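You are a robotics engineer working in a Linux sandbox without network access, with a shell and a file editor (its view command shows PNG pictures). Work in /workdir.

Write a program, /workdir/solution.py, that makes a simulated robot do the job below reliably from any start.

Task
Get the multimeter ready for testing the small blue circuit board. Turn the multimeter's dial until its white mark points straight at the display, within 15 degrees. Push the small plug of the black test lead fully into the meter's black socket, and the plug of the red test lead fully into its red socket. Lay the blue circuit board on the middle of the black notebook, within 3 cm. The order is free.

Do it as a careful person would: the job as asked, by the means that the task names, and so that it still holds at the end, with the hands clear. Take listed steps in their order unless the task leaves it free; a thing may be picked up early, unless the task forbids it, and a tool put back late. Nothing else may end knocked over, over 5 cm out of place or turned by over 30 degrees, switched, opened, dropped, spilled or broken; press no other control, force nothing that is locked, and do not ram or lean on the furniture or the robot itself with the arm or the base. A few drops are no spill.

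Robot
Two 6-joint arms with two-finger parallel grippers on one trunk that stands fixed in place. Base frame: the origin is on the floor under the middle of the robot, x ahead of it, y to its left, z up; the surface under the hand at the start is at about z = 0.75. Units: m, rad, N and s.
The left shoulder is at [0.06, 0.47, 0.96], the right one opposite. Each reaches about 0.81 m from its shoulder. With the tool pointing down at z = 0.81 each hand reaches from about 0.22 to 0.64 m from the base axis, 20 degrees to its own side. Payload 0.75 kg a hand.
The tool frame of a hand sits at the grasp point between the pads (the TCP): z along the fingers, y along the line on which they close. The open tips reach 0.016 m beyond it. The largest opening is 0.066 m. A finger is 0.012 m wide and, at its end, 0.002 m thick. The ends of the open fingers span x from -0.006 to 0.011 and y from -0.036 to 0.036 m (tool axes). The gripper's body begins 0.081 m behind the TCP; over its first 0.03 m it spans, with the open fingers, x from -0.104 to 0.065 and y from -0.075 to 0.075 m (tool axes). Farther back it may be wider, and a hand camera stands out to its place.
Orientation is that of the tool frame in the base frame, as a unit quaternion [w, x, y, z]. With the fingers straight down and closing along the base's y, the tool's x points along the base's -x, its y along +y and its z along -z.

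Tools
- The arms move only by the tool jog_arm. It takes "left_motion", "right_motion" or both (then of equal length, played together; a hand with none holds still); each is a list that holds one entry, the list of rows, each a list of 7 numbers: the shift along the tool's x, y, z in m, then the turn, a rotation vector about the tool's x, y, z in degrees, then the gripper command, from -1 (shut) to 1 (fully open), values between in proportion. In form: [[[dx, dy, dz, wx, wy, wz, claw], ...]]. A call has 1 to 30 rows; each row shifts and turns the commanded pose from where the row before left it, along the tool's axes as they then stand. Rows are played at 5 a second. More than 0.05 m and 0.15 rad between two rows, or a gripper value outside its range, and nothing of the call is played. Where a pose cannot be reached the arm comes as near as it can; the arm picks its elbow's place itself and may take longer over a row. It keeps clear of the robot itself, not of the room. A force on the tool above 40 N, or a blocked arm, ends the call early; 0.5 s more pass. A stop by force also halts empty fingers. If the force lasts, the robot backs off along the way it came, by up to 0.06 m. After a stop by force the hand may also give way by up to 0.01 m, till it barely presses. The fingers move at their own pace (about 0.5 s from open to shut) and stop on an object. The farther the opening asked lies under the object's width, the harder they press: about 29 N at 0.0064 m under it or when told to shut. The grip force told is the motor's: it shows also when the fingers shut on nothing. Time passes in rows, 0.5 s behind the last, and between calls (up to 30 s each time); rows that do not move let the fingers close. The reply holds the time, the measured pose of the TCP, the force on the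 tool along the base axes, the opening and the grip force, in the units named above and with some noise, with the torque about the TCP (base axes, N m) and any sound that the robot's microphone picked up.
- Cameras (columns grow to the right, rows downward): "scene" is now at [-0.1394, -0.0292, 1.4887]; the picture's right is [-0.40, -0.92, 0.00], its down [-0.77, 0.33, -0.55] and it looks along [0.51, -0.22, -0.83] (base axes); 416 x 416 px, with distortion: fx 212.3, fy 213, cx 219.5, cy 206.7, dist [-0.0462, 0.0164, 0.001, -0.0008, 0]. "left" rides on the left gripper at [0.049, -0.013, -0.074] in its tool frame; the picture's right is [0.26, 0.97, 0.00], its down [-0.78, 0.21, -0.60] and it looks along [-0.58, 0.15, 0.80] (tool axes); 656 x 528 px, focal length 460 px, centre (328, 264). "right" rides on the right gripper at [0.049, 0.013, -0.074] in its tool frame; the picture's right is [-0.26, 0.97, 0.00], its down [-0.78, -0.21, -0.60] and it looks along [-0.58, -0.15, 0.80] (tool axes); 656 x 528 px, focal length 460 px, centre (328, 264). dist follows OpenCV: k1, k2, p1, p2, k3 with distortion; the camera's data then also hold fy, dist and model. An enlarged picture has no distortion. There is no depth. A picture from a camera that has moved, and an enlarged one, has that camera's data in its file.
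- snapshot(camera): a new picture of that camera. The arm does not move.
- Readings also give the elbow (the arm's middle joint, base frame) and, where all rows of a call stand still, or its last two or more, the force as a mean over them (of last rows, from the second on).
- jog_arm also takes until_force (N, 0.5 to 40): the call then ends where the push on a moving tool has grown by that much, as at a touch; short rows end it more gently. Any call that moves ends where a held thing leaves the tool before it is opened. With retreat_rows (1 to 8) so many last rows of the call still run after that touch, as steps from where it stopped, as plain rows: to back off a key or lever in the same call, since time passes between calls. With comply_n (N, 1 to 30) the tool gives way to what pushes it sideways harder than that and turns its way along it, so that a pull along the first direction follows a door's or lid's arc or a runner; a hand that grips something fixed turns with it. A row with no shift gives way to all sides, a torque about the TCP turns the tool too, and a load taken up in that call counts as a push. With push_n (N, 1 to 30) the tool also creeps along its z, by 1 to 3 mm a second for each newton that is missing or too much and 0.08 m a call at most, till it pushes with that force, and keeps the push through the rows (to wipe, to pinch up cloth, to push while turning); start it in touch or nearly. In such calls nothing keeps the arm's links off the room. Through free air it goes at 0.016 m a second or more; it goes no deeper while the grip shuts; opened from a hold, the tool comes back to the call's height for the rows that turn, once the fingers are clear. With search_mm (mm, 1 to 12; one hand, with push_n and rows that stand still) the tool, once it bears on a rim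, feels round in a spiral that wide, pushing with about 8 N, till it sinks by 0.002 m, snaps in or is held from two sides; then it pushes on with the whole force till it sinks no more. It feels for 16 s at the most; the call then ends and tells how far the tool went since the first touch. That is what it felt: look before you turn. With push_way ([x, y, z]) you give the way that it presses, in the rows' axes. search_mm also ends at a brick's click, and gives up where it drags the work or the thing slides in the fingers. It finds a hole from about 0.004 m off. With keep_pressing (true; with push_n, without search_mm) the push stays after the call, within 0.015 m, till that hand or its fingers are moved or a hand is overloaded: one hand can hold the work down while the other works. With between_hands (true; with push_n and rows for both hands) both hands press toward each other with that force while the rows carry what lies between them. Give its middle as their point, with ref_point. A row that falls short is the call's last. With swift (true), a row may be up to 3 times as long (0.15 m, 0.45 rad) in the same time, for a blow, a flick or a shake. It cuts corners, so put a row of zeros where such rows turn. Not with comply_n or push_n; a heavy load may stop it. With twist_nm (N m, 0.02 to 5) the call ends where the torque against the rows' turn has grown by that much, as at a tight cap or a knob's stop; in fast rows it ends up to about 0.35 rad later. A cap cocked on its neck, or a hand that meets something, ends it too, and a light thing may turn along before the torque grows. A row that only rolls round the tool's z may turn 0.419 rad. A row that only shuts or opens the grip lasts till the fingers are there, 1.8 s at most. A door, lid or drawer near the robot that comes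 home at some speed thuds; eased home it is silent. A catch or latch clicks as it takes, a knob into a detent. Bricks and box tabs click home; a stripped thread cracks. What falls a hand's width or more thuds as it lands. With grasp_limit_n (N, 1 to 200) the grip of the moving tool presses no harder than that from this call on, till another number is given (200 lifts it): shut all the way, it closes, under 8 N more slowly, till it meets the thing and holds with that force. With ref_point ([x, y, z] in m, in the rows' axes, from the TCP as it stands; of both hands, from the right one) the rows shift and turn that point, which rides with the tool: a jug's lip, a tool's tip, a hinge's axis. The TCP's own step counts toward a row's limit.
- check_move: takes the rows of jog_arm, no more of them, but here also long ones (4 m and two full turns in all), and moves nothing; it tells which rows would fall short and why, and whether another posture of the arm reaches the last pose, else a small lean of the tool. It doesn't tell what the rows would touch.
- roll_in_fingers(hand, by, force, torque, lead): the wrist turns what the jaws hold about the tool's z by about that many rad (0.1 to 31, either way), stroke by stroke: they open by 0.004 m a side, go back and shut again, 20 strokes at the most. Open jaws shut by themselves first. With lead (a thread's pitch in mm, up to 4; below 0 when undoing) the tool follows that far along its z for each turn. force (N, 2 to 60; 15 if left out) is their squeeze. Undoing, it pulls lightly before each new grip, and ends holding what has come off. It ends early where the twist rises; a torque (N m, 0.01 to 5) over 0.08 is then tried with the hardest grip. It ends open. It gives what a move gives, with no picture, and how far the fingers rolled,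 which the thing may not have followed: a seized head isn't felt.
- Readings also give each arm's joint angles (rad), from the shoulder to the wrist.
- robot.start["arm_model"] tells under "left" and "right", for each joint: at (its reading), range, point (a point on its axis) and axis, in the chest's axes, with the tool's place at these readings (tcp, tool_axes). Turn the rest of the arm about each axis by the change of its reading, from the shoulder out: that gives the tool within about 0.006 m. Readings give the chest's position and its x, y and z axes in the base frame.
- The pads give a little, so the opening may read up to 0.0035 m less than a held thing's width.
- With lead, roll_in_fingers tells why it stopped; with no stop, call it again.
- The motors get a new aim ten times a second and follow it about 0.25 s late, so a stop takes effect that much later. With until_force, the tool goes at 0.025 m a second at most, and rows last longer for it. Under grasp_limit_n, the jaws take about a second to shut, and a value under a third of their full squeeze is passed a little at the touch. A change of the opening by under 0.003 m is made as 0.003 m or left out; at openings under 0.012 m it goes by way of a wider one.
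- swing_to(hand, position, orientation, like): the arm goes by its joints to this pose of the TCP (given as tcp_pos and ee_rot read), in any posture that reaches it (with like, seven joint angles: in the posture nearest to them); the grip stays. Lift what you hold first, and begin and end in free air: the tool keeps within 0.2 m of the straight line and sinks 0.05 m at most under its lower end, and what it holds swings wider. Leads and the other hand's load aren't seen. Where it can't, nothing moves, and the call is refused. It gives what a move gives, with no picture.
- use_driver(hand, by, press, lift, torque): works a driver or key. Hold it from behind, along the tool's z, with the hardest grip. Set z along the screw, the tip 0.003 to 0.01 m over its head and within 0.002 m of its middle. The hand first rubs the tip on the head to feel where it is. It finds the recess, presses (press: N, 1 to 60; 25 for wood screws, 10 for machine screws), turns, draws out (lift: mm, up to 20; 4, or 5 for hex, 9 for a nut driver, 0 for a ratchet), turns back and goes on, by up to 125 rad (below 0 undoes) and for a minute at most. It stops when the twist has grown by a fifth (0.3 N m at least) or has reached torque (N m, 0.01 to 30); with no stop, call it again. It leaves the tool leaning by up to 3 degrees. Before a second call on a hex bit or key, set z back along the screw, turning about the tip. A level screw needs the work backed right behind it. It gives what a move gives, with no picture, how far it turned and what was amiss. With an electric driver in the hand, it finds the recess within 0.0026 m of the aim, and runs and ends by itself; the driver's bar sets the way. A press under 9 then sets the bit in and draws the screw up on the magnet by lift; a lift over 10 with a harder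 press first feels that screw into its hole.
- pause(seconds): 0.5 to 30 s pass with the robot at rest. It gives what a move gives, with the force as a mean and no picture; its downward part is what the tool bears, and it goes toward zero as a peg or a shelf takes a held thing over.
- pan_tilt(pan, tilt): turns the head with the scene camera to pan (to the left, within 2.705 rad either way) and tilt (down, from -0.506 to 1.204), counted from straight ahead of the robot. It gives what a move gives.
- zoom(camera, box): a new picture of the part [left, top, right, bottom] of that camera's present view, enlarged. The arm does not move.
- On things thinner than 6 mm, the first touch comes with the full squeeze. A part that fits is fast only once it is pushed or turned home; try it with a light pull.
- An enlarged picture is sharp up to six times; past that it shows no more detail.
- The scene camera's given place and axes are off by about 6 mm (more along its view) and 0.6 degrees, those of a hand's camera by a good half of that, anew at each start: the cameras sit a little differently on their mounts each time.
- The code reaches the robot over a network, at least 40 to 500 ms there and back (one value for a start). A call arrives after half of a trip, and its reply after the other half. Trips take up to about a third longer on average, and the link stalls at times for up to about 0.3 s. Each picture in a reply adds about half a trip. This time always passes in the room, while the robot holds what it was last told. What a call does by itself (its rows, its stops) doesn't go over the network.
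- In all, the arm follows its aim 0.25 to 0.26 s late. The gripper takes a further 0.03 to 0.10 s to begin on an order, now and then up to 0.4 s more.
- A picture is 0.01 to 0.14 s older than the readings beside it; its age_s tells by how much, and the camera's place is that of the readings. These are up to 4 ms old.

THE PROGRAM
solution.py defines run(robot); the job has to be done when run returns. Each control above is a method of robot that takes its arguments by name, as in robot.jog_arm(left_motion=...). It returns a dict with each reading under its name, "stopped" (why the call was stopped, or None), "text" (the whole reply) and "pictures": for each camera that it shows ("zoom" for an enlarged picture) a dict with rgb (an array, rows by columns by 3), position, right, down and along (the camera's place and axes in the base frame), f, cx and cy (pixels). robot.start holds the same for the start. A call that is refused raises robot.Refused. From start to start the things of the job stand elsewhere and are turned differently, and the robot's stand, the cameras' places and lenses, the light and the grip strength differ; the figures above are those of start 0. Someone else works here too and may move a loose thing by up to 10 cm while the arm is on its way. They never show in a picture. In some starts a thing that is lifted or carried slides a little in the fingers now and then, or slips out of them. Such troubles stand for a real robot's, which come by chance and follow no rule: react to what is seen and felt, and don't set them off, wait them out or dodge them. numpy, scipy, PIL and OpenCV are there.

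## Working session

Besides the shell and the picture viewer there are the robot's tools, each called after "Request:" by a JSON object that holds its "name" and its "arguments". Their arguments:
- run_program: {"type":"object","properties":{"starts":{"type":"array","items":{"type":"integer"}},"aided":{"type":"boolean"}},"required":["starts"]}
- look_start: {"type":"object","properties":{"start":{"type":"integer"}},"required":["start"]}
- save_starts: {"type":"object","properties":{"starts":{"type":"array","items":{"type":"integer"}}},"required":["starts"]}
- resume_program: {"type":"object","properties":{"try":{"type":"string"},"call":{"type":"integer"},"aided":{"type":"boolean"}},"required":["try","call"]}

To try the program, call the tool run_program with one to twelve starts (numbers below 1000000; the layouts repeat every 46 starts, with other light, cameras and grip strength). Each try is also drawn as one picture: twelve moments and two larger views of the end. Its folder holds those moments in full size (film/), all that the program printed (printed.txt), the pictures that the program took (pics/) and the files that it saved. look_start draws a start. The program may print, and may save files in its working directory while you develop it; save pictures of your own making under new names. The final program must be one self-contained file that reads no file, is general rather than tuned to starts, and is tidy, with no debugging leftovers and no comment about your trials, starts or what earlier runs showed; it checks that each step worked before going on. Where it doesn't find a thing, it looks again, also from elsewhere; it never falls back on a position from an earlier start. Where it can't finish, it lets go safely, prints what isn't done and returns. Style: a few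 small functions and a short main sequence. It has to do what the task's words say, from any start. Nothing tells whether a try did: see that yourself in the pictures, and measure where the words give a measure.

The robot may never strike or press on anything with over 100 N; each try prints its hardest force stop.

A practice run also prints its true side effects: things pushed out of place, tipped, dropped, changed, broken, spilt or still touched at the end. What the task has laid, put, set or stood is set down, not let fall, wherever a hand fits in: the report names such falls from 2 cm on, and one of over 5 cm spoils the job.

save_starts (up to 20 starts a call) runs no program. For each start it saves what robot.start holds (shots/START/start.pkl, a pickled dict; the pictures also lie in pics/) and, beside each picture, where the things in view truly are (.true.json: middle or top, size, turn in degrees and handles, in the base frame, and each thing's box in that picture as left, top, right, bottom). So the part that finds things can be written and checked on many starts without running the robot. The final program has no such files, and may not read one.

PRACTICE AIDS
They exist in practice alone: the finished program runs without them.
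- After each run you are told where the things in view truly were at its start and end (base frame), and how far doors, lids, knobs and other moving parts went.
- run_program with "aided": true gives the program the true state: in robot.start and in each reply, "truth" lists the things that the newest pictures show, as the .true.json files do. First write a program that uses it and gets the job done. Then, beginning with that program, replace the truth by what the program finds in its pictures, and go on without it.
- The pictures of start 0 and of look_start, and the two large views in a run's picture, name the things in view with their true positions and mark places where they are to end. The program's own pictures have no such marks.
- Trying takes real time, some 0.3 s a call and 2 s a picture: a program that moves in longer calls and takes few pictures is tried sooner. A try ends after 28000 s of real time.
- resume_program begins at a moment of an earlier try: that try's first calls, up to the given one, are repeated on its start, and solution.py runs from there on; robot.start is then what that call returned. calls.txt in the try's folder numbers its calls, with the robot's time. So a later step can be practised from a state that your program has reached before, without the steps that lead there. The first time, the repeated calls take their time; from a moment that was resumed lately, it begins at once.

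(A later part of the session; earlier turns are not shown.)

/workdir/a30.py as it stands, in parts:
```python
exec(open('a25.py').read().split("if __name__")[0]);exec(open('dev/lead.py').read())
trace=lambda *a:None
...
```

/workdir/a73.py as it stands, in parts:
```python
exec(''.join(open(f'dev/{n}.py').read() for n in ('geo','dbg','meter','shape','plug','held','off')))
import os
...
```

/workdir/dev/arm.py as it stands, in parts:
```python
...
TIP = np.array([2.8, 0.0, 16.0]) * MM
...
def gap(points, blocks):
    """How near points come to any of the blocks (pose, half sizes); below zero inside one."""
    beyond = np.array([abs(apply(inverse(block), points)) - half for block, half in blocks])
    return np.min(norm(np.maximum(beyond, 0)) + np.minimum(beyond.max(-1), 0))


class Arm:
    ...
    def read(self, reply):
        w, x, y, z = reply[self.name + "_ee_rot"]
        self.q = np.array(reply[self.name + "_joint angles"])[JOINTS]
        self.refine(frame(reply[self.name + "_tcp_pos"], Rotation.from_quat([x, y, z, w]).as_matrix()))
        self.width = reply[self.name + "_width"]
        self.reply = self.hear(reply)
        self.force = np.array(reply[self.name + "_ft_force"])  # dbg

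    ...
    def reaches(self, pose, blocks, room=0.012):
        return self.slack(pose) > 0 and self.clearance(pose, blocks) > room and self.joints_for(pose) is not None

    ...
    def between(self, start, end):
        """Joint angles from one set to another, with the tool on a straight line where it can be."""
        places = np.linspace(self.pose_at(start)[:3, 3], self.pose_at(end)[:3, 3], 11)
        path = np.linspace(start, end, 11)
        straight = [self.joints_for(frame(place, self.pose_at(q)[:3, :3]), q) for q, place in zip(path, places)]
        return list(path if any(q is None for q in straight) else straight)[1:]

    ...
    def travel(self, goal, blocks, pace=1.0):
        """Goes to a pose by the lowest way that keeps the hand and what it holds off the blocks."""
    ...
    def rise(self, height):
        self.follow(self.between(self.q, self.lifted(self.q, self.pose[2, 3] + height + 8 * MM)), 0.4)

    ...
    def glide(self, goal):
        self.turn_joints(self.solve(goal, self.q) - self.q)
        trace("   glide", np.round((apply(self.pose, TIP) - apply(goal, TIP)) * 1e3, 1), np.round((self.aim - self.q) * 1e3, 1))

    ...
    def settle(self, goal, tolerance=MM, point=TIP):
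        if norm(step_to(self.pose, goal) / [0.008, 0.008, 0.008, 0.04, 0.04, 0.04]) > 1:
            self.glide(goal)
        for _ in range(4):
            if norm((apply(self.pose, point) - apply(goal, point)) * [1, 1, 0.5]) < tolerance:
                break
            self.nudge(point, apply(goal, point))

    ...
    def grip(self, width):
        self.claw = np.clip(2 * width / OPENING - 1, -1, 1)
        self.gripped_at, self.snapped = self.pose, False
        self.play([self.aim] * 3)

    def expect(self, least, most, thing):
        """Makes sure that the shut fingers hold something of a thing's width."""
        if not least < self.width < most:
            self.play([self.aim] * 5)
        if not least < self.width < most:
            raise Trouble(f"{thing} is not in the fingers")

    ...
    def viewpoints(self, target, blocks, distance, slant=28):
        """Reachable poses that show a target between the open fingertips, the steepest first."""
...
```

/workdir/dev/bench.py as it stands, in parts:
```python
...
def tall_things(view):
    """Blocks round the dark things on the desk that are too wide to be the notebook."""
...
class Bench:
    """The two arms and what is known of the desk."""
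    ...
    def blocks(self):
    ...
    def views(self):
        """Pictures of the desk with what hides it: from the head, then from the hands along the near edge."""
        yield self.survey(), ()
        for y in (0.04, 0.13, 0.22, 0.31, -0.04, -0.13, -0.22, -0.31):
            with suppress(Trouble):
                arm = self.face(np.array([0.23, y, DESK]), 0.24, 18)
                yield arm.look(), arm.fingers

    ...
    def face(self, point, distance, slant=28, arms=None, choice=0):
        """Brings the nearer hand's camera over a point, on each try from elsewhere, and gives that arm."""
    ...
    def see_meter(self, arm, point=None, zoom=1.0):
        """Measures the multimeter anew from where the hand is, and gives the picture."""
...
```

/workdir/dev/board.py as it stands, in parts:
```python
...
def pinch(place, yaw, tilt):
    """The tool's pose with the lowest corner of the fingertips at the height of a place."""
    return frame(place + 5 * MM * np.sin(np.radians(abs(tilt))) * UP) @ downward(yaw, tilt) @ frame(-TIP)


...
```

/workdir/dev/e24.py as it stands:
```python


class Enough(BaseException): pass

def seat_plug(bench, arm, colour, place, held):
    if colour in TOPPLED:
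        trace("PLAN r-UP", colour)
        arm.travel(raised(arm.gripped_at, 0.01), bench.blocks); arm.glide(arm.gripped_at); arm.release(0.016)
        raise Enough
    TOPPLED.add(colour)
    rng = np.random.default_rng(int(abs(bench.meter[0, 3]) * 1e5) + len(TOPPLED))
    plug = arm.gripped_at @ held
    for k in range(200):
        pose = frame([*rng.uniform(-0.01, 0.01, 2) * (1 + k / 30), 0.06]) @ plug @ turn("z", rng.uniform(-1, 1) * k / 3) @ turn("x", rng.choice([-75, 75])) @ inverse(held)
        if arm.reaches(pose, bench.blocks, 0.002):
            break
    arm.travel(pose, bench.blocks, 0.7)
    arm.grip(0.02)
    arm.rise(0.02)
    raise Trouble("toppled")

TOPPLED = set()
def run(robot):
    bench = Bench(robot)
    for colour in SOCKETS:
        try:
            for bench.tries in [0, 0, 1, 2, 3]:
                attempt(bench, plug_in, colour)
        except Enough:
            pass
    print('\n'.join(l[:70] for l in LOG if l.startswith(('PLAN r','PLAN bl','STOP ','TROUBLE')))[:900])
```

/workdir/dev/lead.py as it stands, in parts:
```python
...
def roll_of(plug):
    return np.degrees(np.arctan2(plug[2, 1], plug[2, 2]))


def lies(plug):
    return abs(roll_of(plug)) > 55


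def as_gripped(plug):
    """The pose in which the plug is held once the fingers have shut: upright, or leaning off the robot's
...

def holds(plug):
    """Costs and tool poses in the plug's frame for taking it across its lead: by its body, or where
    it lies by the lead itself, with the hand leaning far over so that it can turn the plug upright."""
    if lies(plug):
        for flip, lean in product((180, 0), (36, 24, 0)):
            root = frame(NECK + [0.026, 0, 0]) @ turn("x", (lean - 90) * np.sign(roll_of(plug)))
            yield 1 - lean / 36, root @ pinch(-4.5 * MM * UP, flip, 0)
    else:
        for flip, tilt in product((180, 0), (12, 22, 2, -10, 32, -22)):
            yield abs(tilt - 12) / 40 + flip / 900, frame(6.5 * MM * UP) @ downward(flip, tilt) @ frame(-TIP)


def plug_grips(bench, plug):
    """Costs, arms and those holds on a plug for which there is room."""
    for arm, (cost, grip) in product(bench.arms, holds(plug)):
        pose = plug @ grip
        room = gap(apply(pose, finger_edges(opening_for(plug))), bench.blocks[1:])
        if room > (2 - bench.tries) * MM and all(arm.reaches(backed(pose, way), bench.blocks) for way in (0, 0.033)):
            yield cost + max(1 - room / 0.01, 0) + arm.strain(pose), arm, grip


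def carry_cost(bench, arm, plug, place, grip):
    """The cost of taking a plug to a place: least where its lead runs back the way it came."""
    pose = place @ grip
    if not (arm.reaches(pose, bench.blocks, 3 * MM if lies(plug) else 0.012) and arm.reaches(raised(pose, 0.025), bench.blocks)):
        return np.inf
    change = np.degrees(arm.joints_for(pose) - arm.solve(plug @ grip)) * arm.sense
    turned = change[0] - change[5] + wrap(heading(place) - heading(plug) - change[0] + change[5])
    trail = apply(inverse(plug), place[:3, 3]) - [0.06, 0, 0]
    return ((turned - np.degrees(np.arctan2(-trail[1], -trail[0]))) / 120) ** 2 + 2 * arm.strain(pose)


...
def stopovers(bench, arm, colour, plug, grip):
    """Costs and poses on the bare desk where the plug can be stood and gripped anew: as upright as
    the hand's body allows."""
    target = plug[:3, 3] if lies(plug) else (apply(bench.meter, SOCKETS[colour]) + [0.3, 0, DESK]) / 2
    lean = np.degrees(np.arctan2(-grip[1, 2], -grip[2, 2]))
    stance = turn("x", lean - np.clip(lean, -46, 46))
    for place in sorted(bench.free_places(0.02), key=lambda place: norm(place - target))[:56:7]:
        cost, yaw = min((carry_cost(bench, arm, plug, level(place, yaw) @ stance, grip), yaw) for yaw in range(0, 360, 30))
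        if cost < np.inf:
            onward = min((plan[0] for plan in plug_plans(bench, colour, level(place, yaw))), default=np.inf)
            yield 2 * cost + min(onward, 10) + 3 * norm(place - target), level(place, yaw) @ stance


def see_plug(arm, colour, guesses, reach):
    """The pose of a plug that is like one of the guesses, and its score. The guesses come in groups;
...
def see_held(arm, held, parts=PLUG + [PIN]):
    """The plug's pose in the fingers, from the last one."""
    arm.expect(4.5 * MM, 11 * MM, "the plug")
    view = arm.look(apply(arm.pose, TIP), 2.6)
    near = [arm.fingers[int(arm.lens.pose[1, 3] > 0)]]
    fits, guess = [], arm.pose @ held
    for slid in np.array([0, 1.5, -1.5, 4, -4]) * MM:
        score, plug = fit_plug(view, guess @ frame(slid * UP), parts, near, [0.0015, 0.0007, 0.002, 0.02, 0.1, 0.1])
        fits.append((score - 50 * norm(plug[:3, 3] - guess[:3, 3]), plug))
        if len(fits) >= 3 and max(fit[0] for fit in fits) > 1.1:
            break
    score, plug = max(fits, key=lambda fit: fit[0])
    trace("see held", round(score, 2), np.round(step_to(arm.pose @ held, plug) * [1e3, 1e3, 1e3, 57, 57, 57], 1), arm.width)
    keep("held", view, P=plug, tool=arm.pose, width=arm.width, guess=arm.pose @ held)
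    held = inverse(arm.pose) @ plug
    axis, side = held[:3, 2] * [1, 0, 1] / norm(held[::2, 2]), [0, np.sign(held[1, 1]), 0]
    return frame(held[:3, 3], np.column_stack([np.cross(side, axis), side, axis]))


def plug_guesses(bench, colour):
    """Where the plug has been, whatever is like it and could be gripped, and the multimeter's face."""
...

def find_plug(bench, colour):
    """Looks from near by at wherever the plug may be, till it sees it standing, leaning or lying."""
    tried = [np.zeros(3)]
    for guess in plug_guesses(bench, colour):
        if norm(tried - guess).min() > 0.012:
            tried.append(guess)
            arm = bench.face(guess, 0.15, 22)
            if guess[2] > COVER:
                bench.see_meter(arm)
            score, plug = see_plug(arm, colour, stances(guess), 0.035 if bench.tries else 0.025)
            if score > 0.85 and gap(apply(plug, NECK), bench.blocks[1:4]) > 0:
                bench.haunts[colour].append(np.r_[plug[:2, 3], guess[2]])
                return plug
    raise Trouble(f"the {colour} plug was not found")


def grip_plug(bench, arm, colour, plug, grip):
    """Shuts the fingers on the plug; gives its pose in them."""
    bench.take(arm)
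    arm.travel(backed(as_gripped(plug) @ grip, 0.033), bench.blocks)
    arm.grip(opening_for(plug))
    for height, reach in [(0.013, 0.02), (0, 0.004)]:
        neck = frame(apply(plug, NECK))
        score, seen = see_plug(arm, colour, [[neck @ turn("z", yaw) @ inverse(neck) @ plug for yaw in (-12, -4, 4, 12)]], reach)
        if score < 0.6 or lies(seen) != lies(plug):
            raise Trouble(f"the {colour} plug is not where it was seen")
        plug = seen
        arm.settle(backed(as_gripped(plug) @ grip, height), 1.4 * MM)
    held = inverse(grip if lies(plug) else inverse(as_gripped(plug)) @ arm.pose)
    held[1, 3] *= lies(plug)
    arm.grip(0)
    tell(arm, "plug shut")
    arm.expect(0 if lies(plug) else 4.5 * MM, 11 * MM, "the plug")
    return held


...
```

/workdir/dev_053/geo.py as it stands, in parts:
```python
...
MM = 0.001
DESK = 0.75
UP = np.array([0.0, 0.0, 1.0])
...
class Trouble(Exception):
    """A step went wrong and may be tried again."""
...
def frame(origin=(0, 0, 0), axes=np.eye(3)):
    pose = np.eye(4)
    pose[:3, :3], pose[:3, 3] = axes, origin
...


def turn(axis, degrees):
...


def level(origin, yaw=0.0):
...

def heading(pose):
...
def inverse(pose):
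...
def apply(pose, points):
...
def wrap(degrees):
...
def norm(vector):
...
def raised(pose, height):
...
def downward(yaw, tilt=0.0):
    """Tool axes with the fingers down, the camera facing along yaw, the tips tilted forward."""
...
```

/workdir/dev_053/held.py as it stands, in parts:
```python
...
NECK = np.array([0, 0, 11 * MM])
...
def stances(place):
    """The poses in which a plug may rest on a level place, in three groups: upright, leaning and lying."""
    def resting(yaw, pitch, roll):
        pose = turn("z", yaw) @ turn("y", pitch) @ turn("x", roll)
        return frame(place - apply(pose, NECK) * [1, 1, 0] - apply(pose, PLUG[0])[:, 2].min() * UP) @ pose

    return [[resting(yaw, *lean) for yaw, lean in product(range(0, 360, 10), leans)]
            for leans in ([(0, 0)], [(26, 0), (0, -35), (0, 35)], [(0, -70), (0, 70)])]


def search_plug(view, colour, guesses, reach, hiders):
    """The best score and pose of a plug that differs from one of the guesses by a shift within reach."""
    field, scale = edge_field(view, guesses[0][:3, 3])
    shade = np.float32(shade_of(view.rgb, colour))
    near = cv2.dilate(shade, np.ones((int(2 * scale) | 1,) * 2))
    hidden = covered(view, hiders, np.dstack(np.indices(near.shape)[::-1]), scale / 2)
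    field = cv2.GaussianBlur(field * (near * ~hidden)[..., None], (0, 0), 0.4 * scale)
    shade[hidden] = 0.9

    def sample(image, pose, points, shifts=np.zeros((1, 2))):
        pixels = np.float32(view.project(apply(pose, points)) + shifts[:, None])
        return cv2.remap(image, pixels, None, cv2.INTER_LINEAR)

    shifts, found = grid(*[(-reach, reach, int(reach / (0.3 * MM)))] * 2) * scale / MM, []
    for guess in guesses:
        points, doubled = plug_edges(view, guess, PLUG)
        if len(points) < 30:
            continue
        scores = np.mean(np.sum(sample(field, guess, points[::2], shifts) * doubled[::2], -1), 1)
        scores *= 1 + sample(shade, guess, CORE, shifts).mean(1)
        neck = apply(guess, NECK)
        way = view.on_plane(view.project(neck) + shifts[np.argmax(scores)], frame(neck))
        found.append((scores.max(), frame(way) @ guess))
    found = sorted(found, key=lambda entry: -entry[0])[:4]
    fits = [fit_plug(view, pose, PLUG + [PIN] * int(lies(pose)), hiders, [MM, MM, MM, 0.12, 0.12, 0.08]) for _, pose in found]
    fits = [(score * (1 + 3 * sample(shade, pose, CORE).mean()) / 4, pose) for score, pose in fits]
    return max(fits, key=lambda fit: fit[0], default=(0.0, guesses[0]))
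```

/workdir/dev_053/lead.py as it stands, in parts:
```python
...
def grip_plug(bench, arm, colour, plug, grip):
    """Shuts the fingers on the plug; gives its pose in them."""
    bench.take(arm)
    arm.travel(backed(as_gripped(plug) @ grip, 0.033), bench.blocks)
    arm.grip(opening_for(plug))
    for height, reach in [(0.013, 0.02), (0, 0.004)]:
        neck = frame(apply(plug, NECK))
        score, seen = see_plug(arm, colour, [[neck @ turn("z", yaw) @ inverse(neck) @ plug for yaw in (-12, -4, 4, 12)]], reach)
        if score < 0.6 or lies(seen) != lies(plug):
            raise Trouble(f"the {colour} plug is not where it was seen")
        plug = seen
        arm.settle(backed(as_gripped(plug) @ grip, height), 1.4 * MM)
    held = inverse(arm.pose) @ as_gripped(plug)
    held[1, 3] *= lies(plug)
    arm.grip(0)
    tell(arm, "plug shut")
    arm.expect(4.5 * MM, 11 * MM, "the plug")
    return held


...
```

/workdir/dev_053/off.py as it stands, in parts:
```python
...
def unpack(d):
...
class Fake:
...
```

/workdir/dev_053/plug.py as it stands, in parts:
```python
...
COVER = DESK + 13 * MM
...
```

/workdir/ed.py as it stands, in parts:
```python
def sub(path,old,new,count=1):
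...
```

View /workdir/pics/m.png

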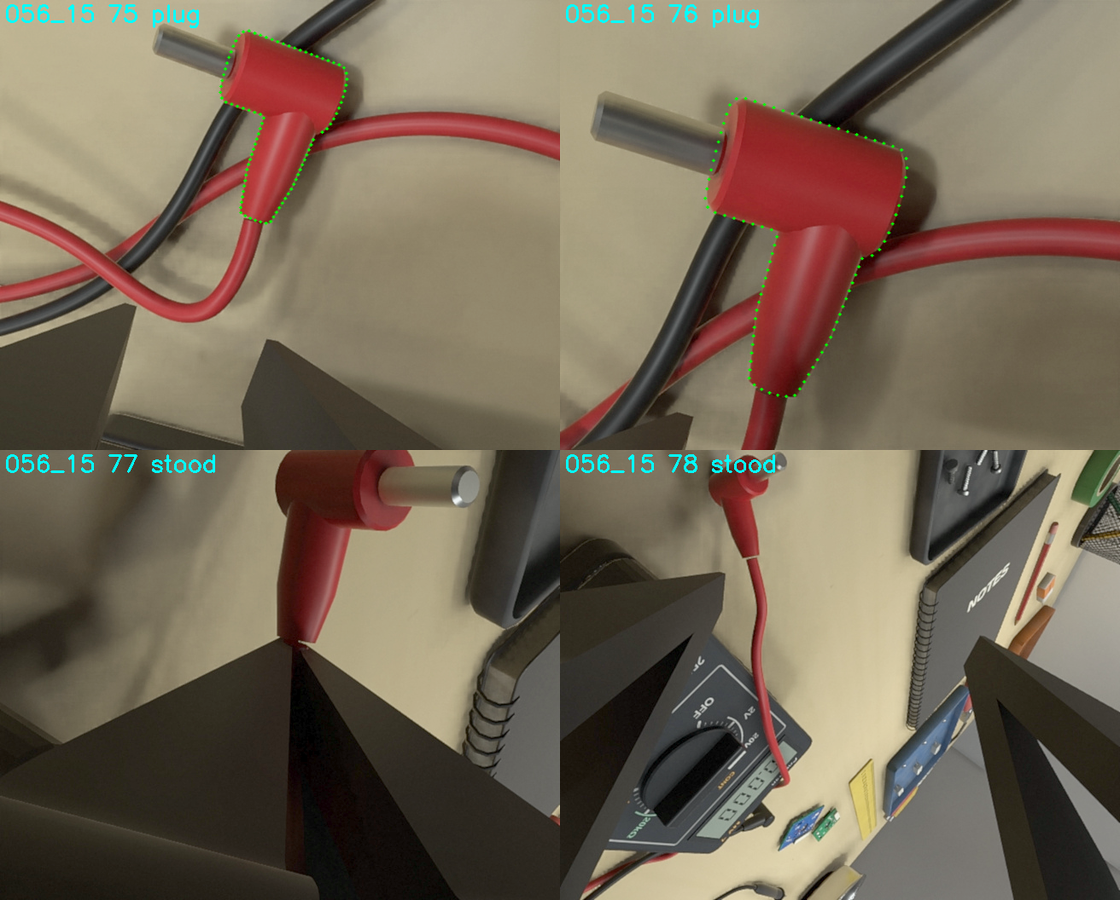

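```bash
cd /workdir && python3 - <<'E'
from ed import *
between('dev/lead.py','def holds(plug)','def plug_grips','''def holds(plug):
    """Costs and tool poses in the plug's frame for taking it across its lead: by its body, or where
    it lies by its sleeve."""
    for flip, tilt in product((180, 0), (12, 22, 2, -10, 32, -22)):
        if lies(plug):
            sleeve = frame(NECK + [0.012, 0, 0]) @ turn("x", -roll_of(plug))
            yield abs(tilt) / 10, sleeve @ pinch(-5 * MM * UP, flip, tilt)
        else:
            yield abs(tilt - 12) / 40 + flip / 900, frame(6.5 * MM * UP) @ downward(flip, tilt) @ frame(-TIP)


''')
sub('dev/lead.py','''    stance = turn("x", lean - np.clip(lean, -46, 46))
''','''    stance = turn("x", lean - np.clip(lean, -50, 50))
    stance = raised(stance, 4 * MM * abs(stance[2, 1]))
''')
sub('dev/lead.py','arm.expect(0 if lies(plug) else 4.5 * MM, 11 * MM, "the plug")','arm.expect(4.5 * MM, 11 * MM, "the plug")')
sub('dev/lead.py','''    held = inverse(grip if lies(plug) else inverse(as_gripped(plug)) @ arm.pose)
''','''    held = inverse(arm.pose) @ as_gripped(plug)
''')
sub('dev/lead.py','''    held[1, 3] *= lies(plug)
''','''    held[1, 3] = -held[1, 2] * NECK[2]
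''')
sub('dev/plug.py','''    """The poses in which a plug may rest on a level place, in three groups: upright, leaning and lying."""''','''    """The poses in which a plug may rest on a level place, in groups: upright, leaning, lying, overturned."""''')
between('dev/plug.py','    return [[resting','def search_plug','''    groups = [(0, 0)], [(26, 0), (0, -35), (0, 35)], product([0], (-90, -65, 65, 90)), product([0], (-150, -120, 120, 150))
    return [[resting(yaw, *lean) for lean, yaw in product(leans, range(0, 360, 10))] for leans in groups]


''')
sub('dev/arm.py','''            self.glide(goal)
        for _ in range(4):
''','''            self.glide(goal)
        if norm(apply(self.pose, point) - apply(goal, point)) > 0.014:
            raise Trouble(f"something is in the {self.name} hand's way")
        for _ in range(4):
''')
between('dev/lead.py','def find_plug','def grip_plug','''def find_plug(bench, colour):
    """Looks from near by at wherever the plug may be, till it sees it standing, leaning or lying."""
    tried = [np.zeros(3)]
    for guess in plug_guesses(bench, colour):
        if norm(tried - guess).min() > 0.012 and any(arm.viewpoints(guess, bench.blocks, 0.15, 22) for arm in bench.arms):
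            tried.append(guess)
            arm = bench.face(guess, 0.15, 22)
            if guess[2] > COVER:
                bench.see_meter(arm)
            score, plug = see_plug(arm, colour, stances(guess), 0.035 if bench.tries else 0.025)
            if score > max(0.85 - 0.06 * bench.tries, 0.66) and gap(apply(plug, NECK), bench.blocks[1:4]) > 0:
                bench.haunts[colour].append(np.r_[plug[:2, 3], guess[2]])
                return plug
    raise Trouble(f"the {colour} plug was not found")


''')
between('dev/e24.py','    for k in range(200):','    raise Trouble("toppled")','''    for k in range(200):
        lean = rng.choice([-40, 40])
        base = frame([*rng.uniform(-0.01, 0.01, 2) * (1 + k / 30), 0.003]) @ plug
        pose = base @ turn("x", lean) @ inverse(held)
        end = frame(-0.016 * np.sign(lean) * base[:3, 1] + 0.005 * UP) @ pose
        if arm.reaches(pose, bench.blocks, 0.008) and arm.reaches(end, bench.blocks, 0.008):
            break
    arm.travel(raised(pose, 0.02), bench.blocks, 0.7)
    arm.glide(pose)
    arm.grip(0.022)
    arm.glide(raised(pose, 0.005))
    arm.glide(end)
    arm.rise(0.02)
''')
E
grep -h "^   nudge" runs/05[0-2]*/log.txt -H | awk -F'[][]' '{split($2,a," "); if (a[1]^2+a[2]^2+a[3]^2>200) print}' | cut -c1-120; ./mk.sh xlib.py main.py e24.py && echo built
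```

```text
runs/052_start75/log.txt:   nudge [ -2.3  -8.4 -20.8] [ 2.3  8.5 20.6] [ -7.   32.6  -1.3  -5.4   3.5 -11.5]
runs/052_start75/log.txt:   nudge [ -2.3  -8.5 -20.6] [ 2.5  8.4 20.6] [-9.7 37.1 -1.  -7.6 13.5 -7.6]
runs/052_start75/log.txt:   nudge [ -2.5  -8.4 -20.6] [ 2.7  6.5 20.6] [-10.7  36.    3.8  -8.8   9.2 -12.1]
runs/052_start75/log.txt:   nudge [ -2.7  -6.5 -20.6] [ 2.8  6.2 20.5] [-12.1  38.2   3.8  -6.9  10.6 -10.1]
builtTraceback (most recent call last):
  File "<stdin>", line 25, in <module>
  File "/workdir/ed.py", line 3, in sub
    assert old in s,(path,old)
           ^^^^^^^^
AssertionError: ('dev/plug.py', '    """The poses in which a plug may rest on a level place, in three groups: upright, leaning and lying."""')
```

```bash
cd /workdir && python3 - <<'E'
from ed import *
sub('dev/held.py','''    """The poses in which a plug may rest on a level place, in three groups: upright, leaning and lying."""''','''    """The poses in which a plug may rest on a level place, in groups: upright, leaning, lying, overturned."""''')
between('dev/held.py','    return [[resting','def search_plug','''    groups = [(0, 0)], [(26, 0), (0, -35), (0, 35)], product([0], (-90, -65, 65, 90)), product([0], (-150, -120, 120, 150))
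    return [[resting(yaw, *lean) for lean, yaw in product(leans, range(0, 360, 10))] for leans in groups]


''')
sub('dev/arm.py','''            self.glide(goal)
        for _ in range(4):
''','''            self.glide(goal)
        if norm(apply(self.pose, point) - apply(goal, point)) > 0.014:
            raise Trouble(f"something is in the {self.name} hand's way")
        for _ in range(4):
''')
between('dev/lead.py','def find_plug','def grip_plug','''def find_plug(bench, colour):
    """Looks from near by at wherever the plug may be, till it sees it standing, leaning or lying."""
    tried = [np.zeros(3)]
    for guess in plug_guesses(bench, colour):
        if norm(tried - guess).min() > 0.012 and any(arm.viewpoints(guess, bench.blocks, 0.15, 22) for arm in bench.arms):
            tried.append(guess)
            arm = bench.face(guess, 0.15, 22)
            if guess[2] > COVER:
                bench.see_meter(arm)
            score, plug = see_plug(arm, colour, stances(guess), 0.035 if bench.tries else 0.025)
            if score > max(0.85 - 0.06 * bench.tries, 0.66) and gap(apply(plug, NECK), bench.blocks[1:4]) > 0:
                bench.haunts[colour].append(np.r_[plug[:2, 3], guess[2]])
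                return plug
    raise Trouble(f"the {colour} plug was not found")


''')
between('dev/e24.py','    for k in range(200):','    raise Trouble("toppled")','''    for k in range(200):
        lean = rng.choice([-40, 40])
        base = frame([*rng.uniform(-0.01, 0.01, 2) * (1 + k / 30), 0.003]) @ plug
        pose = base @ turn("x", lean) @ inverse(held)
        end = frame(-0.016 * np.sign(lean) * base[:3, 1] + 0.005 * UP) @ pose
        if arm.reaches(pose, bench.blocks, 0.008) and arm.reaches(end, bench.blocks, 0.008):
            break
    arm.travel(raised(pose, 0.02), bench.blocks, 0.7)
    arm.glide(pose)
    arm.grip(0.022)
    arm.glide(raised(pose, 0.005))
    arm.glide(end)
    arm.rise(0.02)
''')
print("ok")
E
./mk.sh xlib.py main.py e24.py && echo built; sed -n 1,50p dev/lead.py
```

```text
ok
built


AWAY = {"red": 90, "black": -90}


def roll_of(plug):
    return np.degrees(np.arctan2(plug[2, 1], plug[2, 2]))


def lies(plug):
    return abs(roll_of(plug)) > 55


def as_gripped(plug):
    """The pose in which the plug is held once the fingers have shut: upright, or leaning off the robot's
    plate where that is near, or flat on its side if it lay."""
    roll, pivot = roll_of(plug), frame(7 * MM * UP)
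    if lies(plug):
        return level(apply(plug, NECK), heading(plug)) @ turn("x", 90 * np.sign(roll)) @ frame(-NECK)
    lean = np.interp(plug[0, 3] - PLATE_EDGE, [0.02, 0.06], [20, 0]) * plug[1, 0]
    return raised(plug @ pivot @ turn("x", lean - roll) @ inverse(pivot), -4 * MM * abs(plug[2, 1]))


def opening_for(plug):
    return 16 * MM if lies(plug) or plug[2, 3] > COVER else 24 * MM


def holds(plug):
    """Costs and tool poses in the plug's frame for taking it across its lead: by its body, or where
    it lies by its sleeve."""
    for flip, tilt in product((180, 0), (12, 22, 2, -10, 32, -22)):
        if lies(plug):
            sleeve = frame(NECK + [0.012, 0, 0]) @ turn("x", -roll_of(plug))
            yield abs(tilt) / 10, sleeve @ pinch(-5 * MM * UP, flip, tilt)
        else:
            yield abs(tilt - 12) / 40 + flip / 900, frame(6.5 * MM * UP) @ downward(flip, tilt) @ frame(-TIP)


def plug_grips(bench, plug):
    """Costs, arms and those holds on a plug for which there is room."""
    for arm, (cost, grip) in product(bench.arms, holds(plug)):
        pose = plug @ grip
        room = gap(apply(pose, finger_edges(opening_for(plug))), bench.blocks[1:])
        if room > (2 - bench.tries) * MM and all(arm.reaches(backed(pose, way), bench.blocks) for way in (0, 0.033)):
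            yield cost + max(1 - room / 0.01, 0) + arm.strain(pose), arm, grip


def carry_cost(bench, arm, plug, place, grip):
    """The cost of taking a plug to a place: least where its lead runs back the way it came."""
    pose = place @ grip
```

Request:
{"name": "run_program", "arguments": {"starts": [15,12,19], "aided": true}}

```text
start 15: the program ran to its end; ended at 278 s after 133 calls; force stops 0; side effects: none; picture: runs/057_start15/film.png
truly, at the start (base frame, m): range dial middle [0.39, 0.098, 0.78], turned to 45.0 degrees (shut 0.0, open 270.0); test lead plug middle [0.39, -0.032, 0.757], turned -31.0 degrees; multimeter middle [0.391, 0.094, 0.763], turned -172.0 degrees; salvaged circuit board middle [0.401, -0.128, 0.754], turned 135.0 degrees; notebook middle [0.619, -0.065, 0.756], turned 1.0 degrees; test lead middle [0.345, 0.168, 0.755]; test probe middle [0.402, 0.24, 0.755], turned -90.0 degrees; test probe middle [0.342, -0.21, 0.755], turned -89.0 degrees; test lead middle [0.249, 0.016, 0.723]; small battery middle [0.529, 0.188, 0.759], turned -78.0 degrees; spare circuit board middle [0.42, -0.19, 0.754], turned -90.0 degrees; small battery middle [0.511, 0.246, 0.759], turned -87.0 degrees; case screw middle [0.552, 0.107, 0.756], turned 50.0 degrees; case screw middle [0.566, 0.097, 0.756], turned -50.0 degrees; small battery middle [0.545, 0.245, 0.759], turned -91.0 degrees; small battery middle [0.574, 0.189, 0.759], turned -98.0 degrees
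truly, at the end (base frame, m): range dial middle [0.39, 0.098, 0.78], turned to 45.0 degrees (shut 0.0, open 270.0); test lead plug middle [0.391, -0.035, 0.757], turned -32.0 degrees; multimeter middle [0.391, 0.094, 0.763], turned -172.0 degrees; salvaged circuit board middle [0.401, -0.128, 0.754], turned 135.0 degrees; notebook middle [0.619, -0.065, 0.756], turned 1.0 degrees; test lead middle [0.248, 0.01, 0.721]; spare circuit board middle [0.42, -0.19, 0.754], turned -90.0 degrees; test probe middle [0.342, -0.21, 0.755], turned -89.0 degrees; test lead middle [0.345, 0.167, 0.755]; case screw middle [0.552, 0.107, 0.756], turned 50.0 degrees; case screw middle [0.566, 0.097, 0.756], turned -50.0 degrees; screw tray middle [0.575, 0.1, 0.756], turned -94.0 degrees; case screw middle [0.579, 0.106, 0.756], turned 5.0 degrees; case screw middle [0.594, 0.094, 0.756], turned -10.0 degrees; small battery middle [0.529, 0.188, 0.759], turned -78.0 degrees; test probe middle [0.402, 0.24, 0.755], turned -90.0 degrees
truly, parts that move: range dial turns from 0 (shut) to 270 (open) degrees: 45 at the start, 45 to 45 on the way, 45 at the end
Trouble: a place is out of the left arm's reach.
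Trouble: a place is out of the left arm's reach.
PLAN red 0.6 left flip 0 tilt 2 swing -15
TROUBLE a place is out of the left arm's reach 
PLAN red 0.62 left flip 0 tilt 2 swing -15
PLAN r-UP red
PLAN black 1.24 left flip 180 tilt 22 swing 90
TROUBLE a place is out of the left arm's reach 
PLAN black 1.24 left flip 180 tilt 22 swing 90
PLAN r-UP black

start 12: the program ran to its end; ended at 424 s after 208 calls; force stops 1, the hardest at 40 N; side effects: none; picture: runs/057_start12/film.png
truly, at the start (base frame, m): range dial middle [0.442, -0.011, 0.78], turned to 45.0 degrees (shut 0.0, open 270.0); test lead plug middle [0.391, -0.122, 0.757], turned 53.0 degrees; multimeter middle [0.442, -0.007, 0.763], turned -1.0 degrees; test lead plug middle [0.297, 0.095, 0.757], turned 104.0 degrees; salvaged circuit board middle [0.435, -0.119, 0.754], turned 0.0 degrees; notebook middle [0.64, -0.118, 0.756], turned 94.0 degrees; test probe middle [0.342, -0.26, 0.755], turned -90.0 degrees; spare circuit board middle [0.42, -0.24, 0.754], turned -90.0 degrees; test lead middle [0.323, -0.005, 0.753]; test lead middle [0.351, 0.17, 0.752]; ruler middle [0.476, -0.36, 0.751], turned -90.0 degrees; glass fuse middle [0.542, -0.303, 0.757], turned -98.0 degrees; test probe middle [0.402, 0.19, 0.755], turned -90.0 degrees; blown fuse middle [0.582, -0.304, 0.757], turned -88.0 degrees; steel parts dish middle [0.35, -0.48, 0.771], turned -90.0 degrees; power resistor middle [0.536, -0.408, 0.758], turned -84.0 degrees
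truly, at the end (base frame, m): range dial middle [0.442, -0.011, 0.78], turned to 45.0 degrees (shut 0.0, open 270.0); test lead plug middle [0.383, -0.111, 0.754], turned 54.0 degrees; multimeter middle [0.442, -0.007, 0.763], turned -1.0 degrees; salvaged circuit board middle [0.435, -0.119, 0.754], turned 0.0 degrees; notebook middle [0.64, -0.118, 0.756], turned 94.0 degrees; spare circuit board middle [0.42, -0.24, 0.754], turned -90.0 degrees; test lead middle [0.321, -0.005, 0.753]; test probe middle [0.342, -0.26, 0.755], turned -90.0 degrees; case screw middle [0.552, 0.057, 0.756], turned 50.0 degrees; case screw middle [0.566, 0.047, 0.756], turned -50.0 degrees; screw tray middle [0.575, 0.05, 0.756], turned -94.0 degrees; ruler middle [0.476, -0.36, 0.751], turned -90.0 degrees; case screw middle [0.579, 0.056, 0.756], turned 5.0 degrees; case screw middle [0.593, 0.044, 0.756], turned -10.0 degrees; test lead middle [0.347, 0.19, 0.753]; small battery middle [0.529, 0.138, 0.759], turned -78.0 degrees
truly, parts that move: range dial turns from 0 (shut) to 270 (open) degrees: 45 at the start, 45 to 45 on the way, 45 at the end
Trouble: toppled.
Trouble: toppled.
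Trouble: the plug is not in the fingers.
Trouble: there is no room for a plug.
Trouble: there is no room for a plug.
Trouble: there is no room for a plug.
PLAN red 1.18 left flip 180 tilt 32 swing 45
TROUBLE toppled 
PLAN red 1.6 right flip 180 tilt 12 swing 90
PLAN r-UP red
PLAN black 0.45 right flip 180 tilt 12 swing -30
TROUBLE toppled 
PLAN black 0.2 right flip 182 tilt 0 swing LYING
STOP right [4.4 3.9 0.5] 0.119 stopped in row 1 (right hand): the forc
TROUBLE the plug is not in the fingers 
PLAN black 0.2 right flip 182 tilt 0 swing LYING
TROUBLE there is no room for a plug 
PLAN black 0.2 right flip 182 tilt 0 swing LYING
TROUBLE there is no room for a plug 
PLAN black 0.2 right flip 182 tilt 0 swing LYING
TROUBLE there is no room for a plug

start 19: the program ran to its end; ended at 240 s after 129 calls; force stops 0; side effects: none; picture: runs/057_start19/film.png
truly, at the start (base frame, m): range dial middle [0.36, 0.087, 0.78], turned to 45.0 degrees (shut 0.0, open 270.0); multimeter middle [0.359, 0.083, 0.763], turned 161.0 degrees; test lead plug middle [0.383, 0.191, 0.757], turned 154.0 degrees; salvaged circuit board middle [0.358, -0.103, 0.754], turned 160.0 degrees; notebook middle [0.593, -0.118, 0.756], turned -86.0 degrees; spare circuit board middle [0.37, -0.19, 0.754], turned -90.0 degrees; test probe middle [0.291, -0.21, 0.756], turned -90.0 degrees; glass fuse middle [0.492, -0.253, 0.757], turned -98.0 degrees; ruler middle [0.426, -0.31, 0.751], turned -90.0 degrees; test probe middle [0.348, 0.24, 0.755], turned -90.0 degrees; test lead middle [0.369, 0.25, 0.757]; blown fuse middle [0.532, -0.254, 0.757], turned -88.0 degrees; small battery middle [0.479, 0.188, 0.759], turned -78.0 degrees; small battery middle [0.461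, 0.246, 0.759], turned -87.0 degrees; glass fuse middle [0.572, -0.255, 0.757], turned -78.0 degrees; parts tray middle [0.535, -0.32, 0.758], turned -92.0 degrees
truly, at the end (base frame, m): range dial middle [0.359, 0.078, 0.78], turned to 45.0 degrees (shut 0.0, open 270.0); test lead plug middle [0.217, -0.151, 0.757], turned -49.0 degrees; multimeter middle [0.358, 0.074, 0.763], turned 163.0 degrees; salvaged circuit board middle [0.358, -0.103, 0.754], turned 160.0 degrees; notebook middle [0.593, -0.118, 0.756], turned -86.0 degrees; test probe middle [0.291, -0.21, 0.756], turned -90.0 degrees; spare circuit board middle [0.37, -0.19, 0.754], turned -90.0 degrees; test lead middle [0.17, -0.088, 0.675]; ruler middle [0.426, -0.31, 0.751], turned -90.0 degrees; test probe middle [0.348, 0.24, 0.755], turned -90.0 degrees; steel parts dish middle [0.3, -0.43, 0.771], turned -90.0 degrees; test lead middle [0.371, 0.252, 0.757]; parts tray middle [0.535, -0.32, 0.758], turned -92.0 degrees; battery tray middle [0.51, 0.22, 0.758], turned -88.0 degrees; computer tower middle [0.601, 0.467, 0.935], turned -90.0 degrees; screw tray middle [0.525, 0.1, 0.756], turned -94.0 degrees
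truly, parts that move: range dial turns from 0 (shut) to 270 (open) degrees: 45 at the start, 45 to 45 on the way, 45 at the end
Trouble: toppled.
Trouble: a place is out of the right arm's reach.
PLAN red 0.52 left flip 0 tilt 12 swing 90
TROUBLE toppled 
PLAN red 0.6 left flip 0 tilt 12 swing 90
PLAN r-UP red
PLAN black 2.98 right flip 0 tilt 32 swing 0
TROUBLE a place is out of the right arm's reach 
PLAN black 2.65 right flip 0 tilt 32 swing 15
PLAN r-UP black
```

```bash
cd /workdir && grep -n "LYING" -B4 -A22 runs/057_start12/log.txt | head -64 | cut -c1-170; cat dev/off.py; ls *.py | tr '\n' ' '
```

```text
122-meter 0.54 [449.   0. 776.] yaw 0.0 z [0. 0. 1.] [(array([0.4, 0.3]), array([0.89, 0.58]))]
123-  travel right 0.81 [ 397.5 -118.   815.9] yaw -134.3 z [-0.061 -0.062 -0.996]
124-see plug black 2.08 [ 384.9 -104.8  754.3] yaw -129.1 z [ 0.556 -0.624  0.549] -56
125-keep 26 plug
126:PLAN black 0.2 right flip 182 tilt 0 swing LYING
127-  travel right 0.81 [ 384.1 -120.1  804.5] yaw -129.1 z [ 0.022  0.027 -0.999]
128-see plug black 2.17 [ 384.8 -104.8  753.8] yaw -129.0 z [ 0.556 -0.623  0.55 ] -56
129-keep 27 plug
130-   glide [ 0.  -0.1  0.9] [-3.3  9.9  5.1  1.6 -3.9 -8.4]
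131-see plug black 2.35 [ 384.9 -104.6  754. ] yaw -128.8 z [ 0.554 -0.626  0.549] -56
132-keep 28 plug
133-   glide [ 0.1 -1.2  0.1] [-2.2  9.6 -4.4  2.5 -5.2 -6. ]
134-STOP right [4.4 3.9 0.5] 0.119 stopped in row 1 (right hand): the force on the tool passed its limit at 40 N (the readings are from after the stop); the commanded pos
135-plug shut stopped in row 1 (right hand): the force on the tool passed its limit at 40 N (the readings are from after the stop); the commanded pose is now the measured
136-TROUBLE the plug is not in the fingers 
137-   glide [2.4 2.2 4.2] [ -3.3 -20.4  -3.5   3.3   4.5  -5.4]
138-  travel right 0.81 [ 250. -320. 1000.] yaw -135.0 z [ 0.  0. -1.]
139-keep 29 survey
140-meter 0.54 [449.   0. 776.] yaw 0.0 z [0. 0. 1.] [(array([0.4, 0.3]), array([0.89, 0.58]))]
141-  travel right 0.81 [ 385.7 -108.5  816. ] yaw -76.5 z [-0.058 -0.065 -0.996]
142-see plug black 0.66 [ 386.9 -102.5  750.4] yaw -98.1 z [-0.343 -0.138  0.929] 19
143-see plug black 1.79 [380.2 -99.8 755. ] yaw -126.7 z [ 0.726 -0.62   0.3  ] -72
144-keep 30 plug
145:PLAN black 0.2 right flip 182 tilt 0 swing LYING
146-  travel right 0.81 [ 381.7 -115.3  802.6] yaw -126.7 z [ 0.021  0.028 -0.999]
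147-see plug black 2.07 [379.9 -99.8 754.2] yaw -126.8 z [ 0.728 -0.615  0.304] -72
148-keep 31 plug
149-   glide [-2.2 -1.9  0.4] [-4.6 15.9 -0.8  7.3 -1.  -6.9]
150-   nudge [ 2.2  1.9 -0.4] [-0.1  0.  -0. ] [-4.5 14.9 -0.6  6.4 -0.5 -2.3]
151-see plug black 2.21 [380.2 -99.7 753.7] yaw -126.7 z [ 0.727 -0.617  0.302] -72
152-keep 32 plug
153-   glide [-1.5 -1.8  0.1] [ -3.8  16.5 -11.3   7.5  -2.9  -8.9]
154-   nudge [ 1.5  1.8 -0.1] [1.1 0.2 0.4] [-3.1 15.3 -7.7  9.7 -4.3 -9.4]
155-plug shut None [ 383.5 -113.7  768.7] yaw -126.7 z [ 0.026  0.033 -0.999] [-11.  -11.8   2.6] [0.36, -0.2, -0.02] 0.0059 32.8 ['stops so far: 1, the hardest at 40 N']
156-TROUBLE there is no room for a plug 
157-  travel right 0.81 [ 383.4 -114.1  783.6] yaw -127.0 z [ 0.027  0.031 -0.999]
158-   glide [-0.1  0.5  1.1] [-0.2 13.9  0.9  8.  -4.  -6.9]
159-   glide [ 0.7 -0.   0.4] [ -2.3 -23.2  -0.1   7.9  -1.1  -7. ]
160-  travel right 0.81 [ 250. -320. 1000.] yaw -135.0 z [ 0.  0. -1.]
161-keep 33 survey
162-meter 0.54 [449.   0. 776.] yaw 0.0 z [0. 0. 1.] [(array([0.41, 0.3 ]), array([0.9 , 0.58]))]
163-  travel right 0.81 [ 378.6 -122.8  816. ] yaw -77.1 z [-0.059 -0.065 -0.996]
164-see plug black 0.53 [ 386.2 -107.4  750.2] yaw -101.1 z [-0.313  0.15   0.938] 20
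165-see plug black 0.85 [ 391.5 -107.6  754.3] yaw -106.4 z [-0.788  0.237  0.568] 55
166-see plug black 1.55 [379.6 -99.5 754.6] yaw -126.0 z [ 0.805 -0.589  0.069] -86
167-keep 34 plug
168:PLAN black 0.2 right flip 182 tilt 0 swing LYING
169-  travel right 0.81 [ 382.1 -114.9  799.6] yaw -126.0 z [ 0.021  0.028 -0.999]
170-see plug black 1.86 [ 379.9 -100.   754.6] yaw -127.5 z [ 0.784 -0.609  0.121] -83
171-keep 35 plug
172-   glide [-1.  -0.6 -1.6] [-0.5 11.2  3.6  8.5 -3.7 -6.3]
173-see plug black 2.18 [379.8 -99.8 754.5] yaw -126.2 z [ 0.8   -0.597  0.068] -86
174-keep 36 plug
175-   glide [-0.6 -0.6  1.1] [-3.1 12.8  1.5  5.6 -8.  -6.2]
176-plug shut None [ 382.3 -114.9  767.5] yaw -126.4 z [ 0.017  0.028 -0.999] [-4.6 -3.9  5.5] [0.0, 0.07, -0.05] 0.0059 32.6 ['stops so far: 1, the hardest at 40 N']
177-TROUBLE there is no room for a plug 
178-  travel right 0.81 [ 382.3 -114.9  782.6] yaw -126.4 z [ 0.017  0.028 -0.999]
179-   glide [1.6 2.5 3.2] [ -3.4  12.9   5.1   6.  -10.3  -5.7]
180-   glide [1.3 1.4 0.2] [ -3.5 -24.7   2.3   6.3   1.6  -6.5]
181-  travel right 0.81 [ 250. -320. 1000.] yaw -135.0 z [ 0.  0. -1.]
182-keep 37 survey
183-meter 0.54 [449.   0. 776.] yaw 0.0 z [0. 0. 1.] [(array([0.4, 0.3]), array([0.89, 0.58]))]
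184-  travel right 0.81 [ 376.  -109.9  815.3] yaw 172.6 z [-0.059 -0.064 -0.996]
185-see plug black 1.27 [383.1 -98.2 750.1] yaw -122.1 z [ 0.487 -0.49   0.723] -42
import pickle,glob,json,sys,time
from PIL import Image
np.set_printoptions(suppress=True,linewidth=200,precision=4)
def load(path):
    j=json.load(open(path+'.json'));j['rgb']=np.array(Image.open(path+'.png').convert('RGB'));j['position']=np.array(j['position']);return View(j)
def unpack(d):
    v=View.__new__(View);v.rgb=d['rgb'].astype(np.float32);v.pose=d['pose'];v.f=d['f'];v.centre=d['centre'];v.size=np.array(v.rgb.shape[1::-1]);return v
def sheet(ims,cols,w=480,out='/workdir/pics/m.png'):
    h=int(w*ims[0].shape[0]/ims[0].shape[1]);W=Image.new('RGB',(cols*w,h*((len(ims)+cols-1)//cols)))
    for k,im in enumerate(ims): W.paste(Image.fromarray(np.clip(im,0,255).astype(np.uint8)).resize((w,h),Image.LANCZOS),((k%cols)*w,(k//cols)*h))
    W.save(out)
def views(run,name='views'):
    f=open(run+f'/{name}.pkl','rb');out=[]
    while True:
        try: d=pickle.load(f)
        except (EOFError,pickle.UnpicklingError): return out
        if isinstance(d,dict) and 'jpg' in d: d['rgb']=cv2.imdecode(d['jpg'],1)
        out+=d if isinstance(d,list) else [d]
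class Fake:
    def __init__(s,n=1): s.start=pickle.load(open(f'/workdir/shots/{n}/start.pkl','rb'))
a1.py a10.py a11.py a12.py a13.py a14.py a15.py a16.py a17.py a18.py a19.py a2.py a20.py a21.py a22.py a23.py a24.py a25.py a3.py a30.py a31.py a32.py a33.py a34.py a35.py a36.py a37.py a38.py a39.py a4.py a40.py a41.py a42.py a43.py a44.py a45.py a46.py a47.py a48.py a5.py a50.py a51.py a52.py a53.py a6.py a60.py a61.py a62.py a63.py a64.py a65.py a66.py a7.py a70.py a71.py a72.py a73.py a8.py a9.py dr.py ds.py ed.py jl.py mont.py ps.py solution.py summ.py t1.py t2.py tm.py tr.py vl.py vw.py vw2.py vw3.py 
```

```bash
cd /workdir && python3 - <<'E'
from ed import *
sub('dev/lead.py','3 * MM if lies(plug) else 0.012','-2 * MM if lies(plug) else 0.012')
sub('dev/lead.py','np.clip(lean, -50, 50)','np.clip(lean, -49, 49)')
sub('dev/lead.py','''    for flip, tilt in product((180, 0), (12, 22, 2, -10, 32, -22)):
        if lies(plug):
            sleeve = frame(NECK + [0.012, 0, 0]) @ turn("x", -roll_of(plug))
            yield abs(tilt) / 10, sleeve @ pinch(-5 * MM * UP, flip, tilt)
        else:
''','''    for flip, tilt in product((180, 0), (0,) if lies(plug) else (12, 22, 2, -10, 32, -22)):
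        if lies(plug):
            yield 0, frame(NECK + [0.012, 0, 0]) @ turn("x", -roll_of(plug)) @ pinch(-4 * MM * UP, flip, tilt)
        else:
''')
E
cat > a80.py <<'E'
import sys
exec(''.join(open(f'dev/{n}.py').read() for n in ('geo','dbg','meter','shape','plug','held','arm','bench','dial','board','lead','off')))
def trace(*a): pass
rng=np.random.default_rng(0)
for run in sys.argv[1:]:
    D=views('runs/'+run.replace('_','_start'))
    b=Bench(Fake(1));b.desk=unpack([d for d in D if d['tag']=='survey'][0]);b.tall=tall_things(b.desk)
    b.meter=[d for d in D if d['tag']=='sight'][3]['T']
    out=[]
    for k in range(14):
        while True:
            p=np.array([rng.uniform(0.21,0.44),rng.uniform(-0.2,0.2),DESK+4.5*MM])
            if gap(p,b.blocks[1:])>0.02: break
        plug=as_gripped(level(p,rng.uniform(0,360))@turn('x',rng.choice([-90,90]))@frame(-NECK))
        t=time.time();res=[]
        for c,arm,grip in plug_grips(b,plug):
            s=sorted(stopovers(b,arm,'red',plug,grip),key=lambda e:e[0])
            res.append((arm.name[0],round(c,1),len(s),s and (round(s[0][0],1),round(norm(s[0][1][:3,3]-p)*1e3),round(wrap(heading(s[0][1])-heading(plug))))))
        print(np.round(p[:2],2),res,round(time.time()-t))
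E
python3 a80.py 057_12 2>&1 | sed 's/np.float64//g'
```

```text
[ 0.36 -0.09] [('r', 0, 8, ((2.0), 128, -135)), ('r', 0, 8, ((1.5), 82, -15))] 7
[0.4  0.17] [('l', 0, 7, ((1.4), 143, -128)), ('l', 0, 8, ((1.2), 26, 22))] 3
[0.38 0.02] [('l', (0.6), 6, ((2.3), 150, 23)), ('l', (0.6), 6, ((1.5), 150, -7)), ('r', (1.0), 8, ((1.9), 58, -67)), ('r', (1.0), 7, ((1.1), 58, 23))] 9
[0.21 0.14] [('l', 0, 8, ((1.5), 125, 168))] 1
[ 0.38 -0.13] [('r', 0, 8, ((1.7), 31, -41)), ('r', 0, 8, ((1.6), 31, 19))] 6
[ 0.28 -0.03] [('l', (0.2), 3, ((2.2), 130, -10)), ('l', (0.3), 4, ((1.4), 70, -10)), ('r', 0, 7, ((1.8), 130, -10)), ('r', 0, 8, ((1.9), 130, -10))] 6
[0.24 0.07] [('l', (0.3), 5, ((2.4), 204, 7)), ('r', (0.5), 8, ((2.0), 165, 157))] 3
[0.3 0.2] [('l', 0, 7, ((6.6), 43, -173)), ('l', 0, 7, ((1.4), 119, 7))] 2
[0.37 0.06] [('l', (0.0), 7, ((1.5), 100, 52)), ('l', (0.0), 7, ((2.1), 100, 82))] 2
[0.24 0.09] [('l', 0, 7, ((1.9), 177, 51)), ('r', (0.8), 4, ((5.1), 31, -159))] 1
[ 0.28 -0.01] [('l', (0.1), 8, ((3.4), 166, -20)), ('l', (0.1), 5, ((3.4), 166, -20)), ('r', (0.0), 8, ((2.0), 155, -140)), ('r', (0.0), 7, ((1.6), 47, 40))] 7
[0.29 0.03] [('l', 0, 6, ((1.6), 173, 4)), ('r', (0.3), 6, ((1.8), 69, 64)), ('r', (0.4), 5, ((1.3), 134, -26))] 4
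[ 0.35 -0.06] [('r', 0, 8, ((1.9), 147, 9)), ('r', 0, 7, ((1.7), 147, -141))] 5
[0.26 0.05] [('l', 0, 5, ((2.3), 184, 180)), ('l', 0, 7, ((1.3), 13, -30)), ('r', (0.5), 5, ((2.6), 191, -30)), ('r', (0.5), 5, ((2.7), 191, -30))] 5
```

```bash
cd /workdir && python3 - <<'E'
from ed import *
sub('dev/lead.py','+ 3 * norm(place - target), level','+ (15 if lies(plug) else 3) * norm(place - target), level')
between('dev/e24.py','    for k in range(200):','    raise Trouble("toppled")','''    arm.travel(raised(arm.gripped_at, 0.01), bench.blocks); arm.glide(arm.gripped_at)
    arm.grip(0.024)
    arm.settle(raised(arm.gripped_at, 0.004))
    side = rng.choice([-1, 1])
    arm.glide(frame(0.026 * side * plug[:3, 1]) @ raised(arm.gripped_at, 0.003))
    arm.rise(0.02)
''')
print("ok")
E
./mk.sh xlib.py main.py e24.py && echo built
```

```text
ok
built
```

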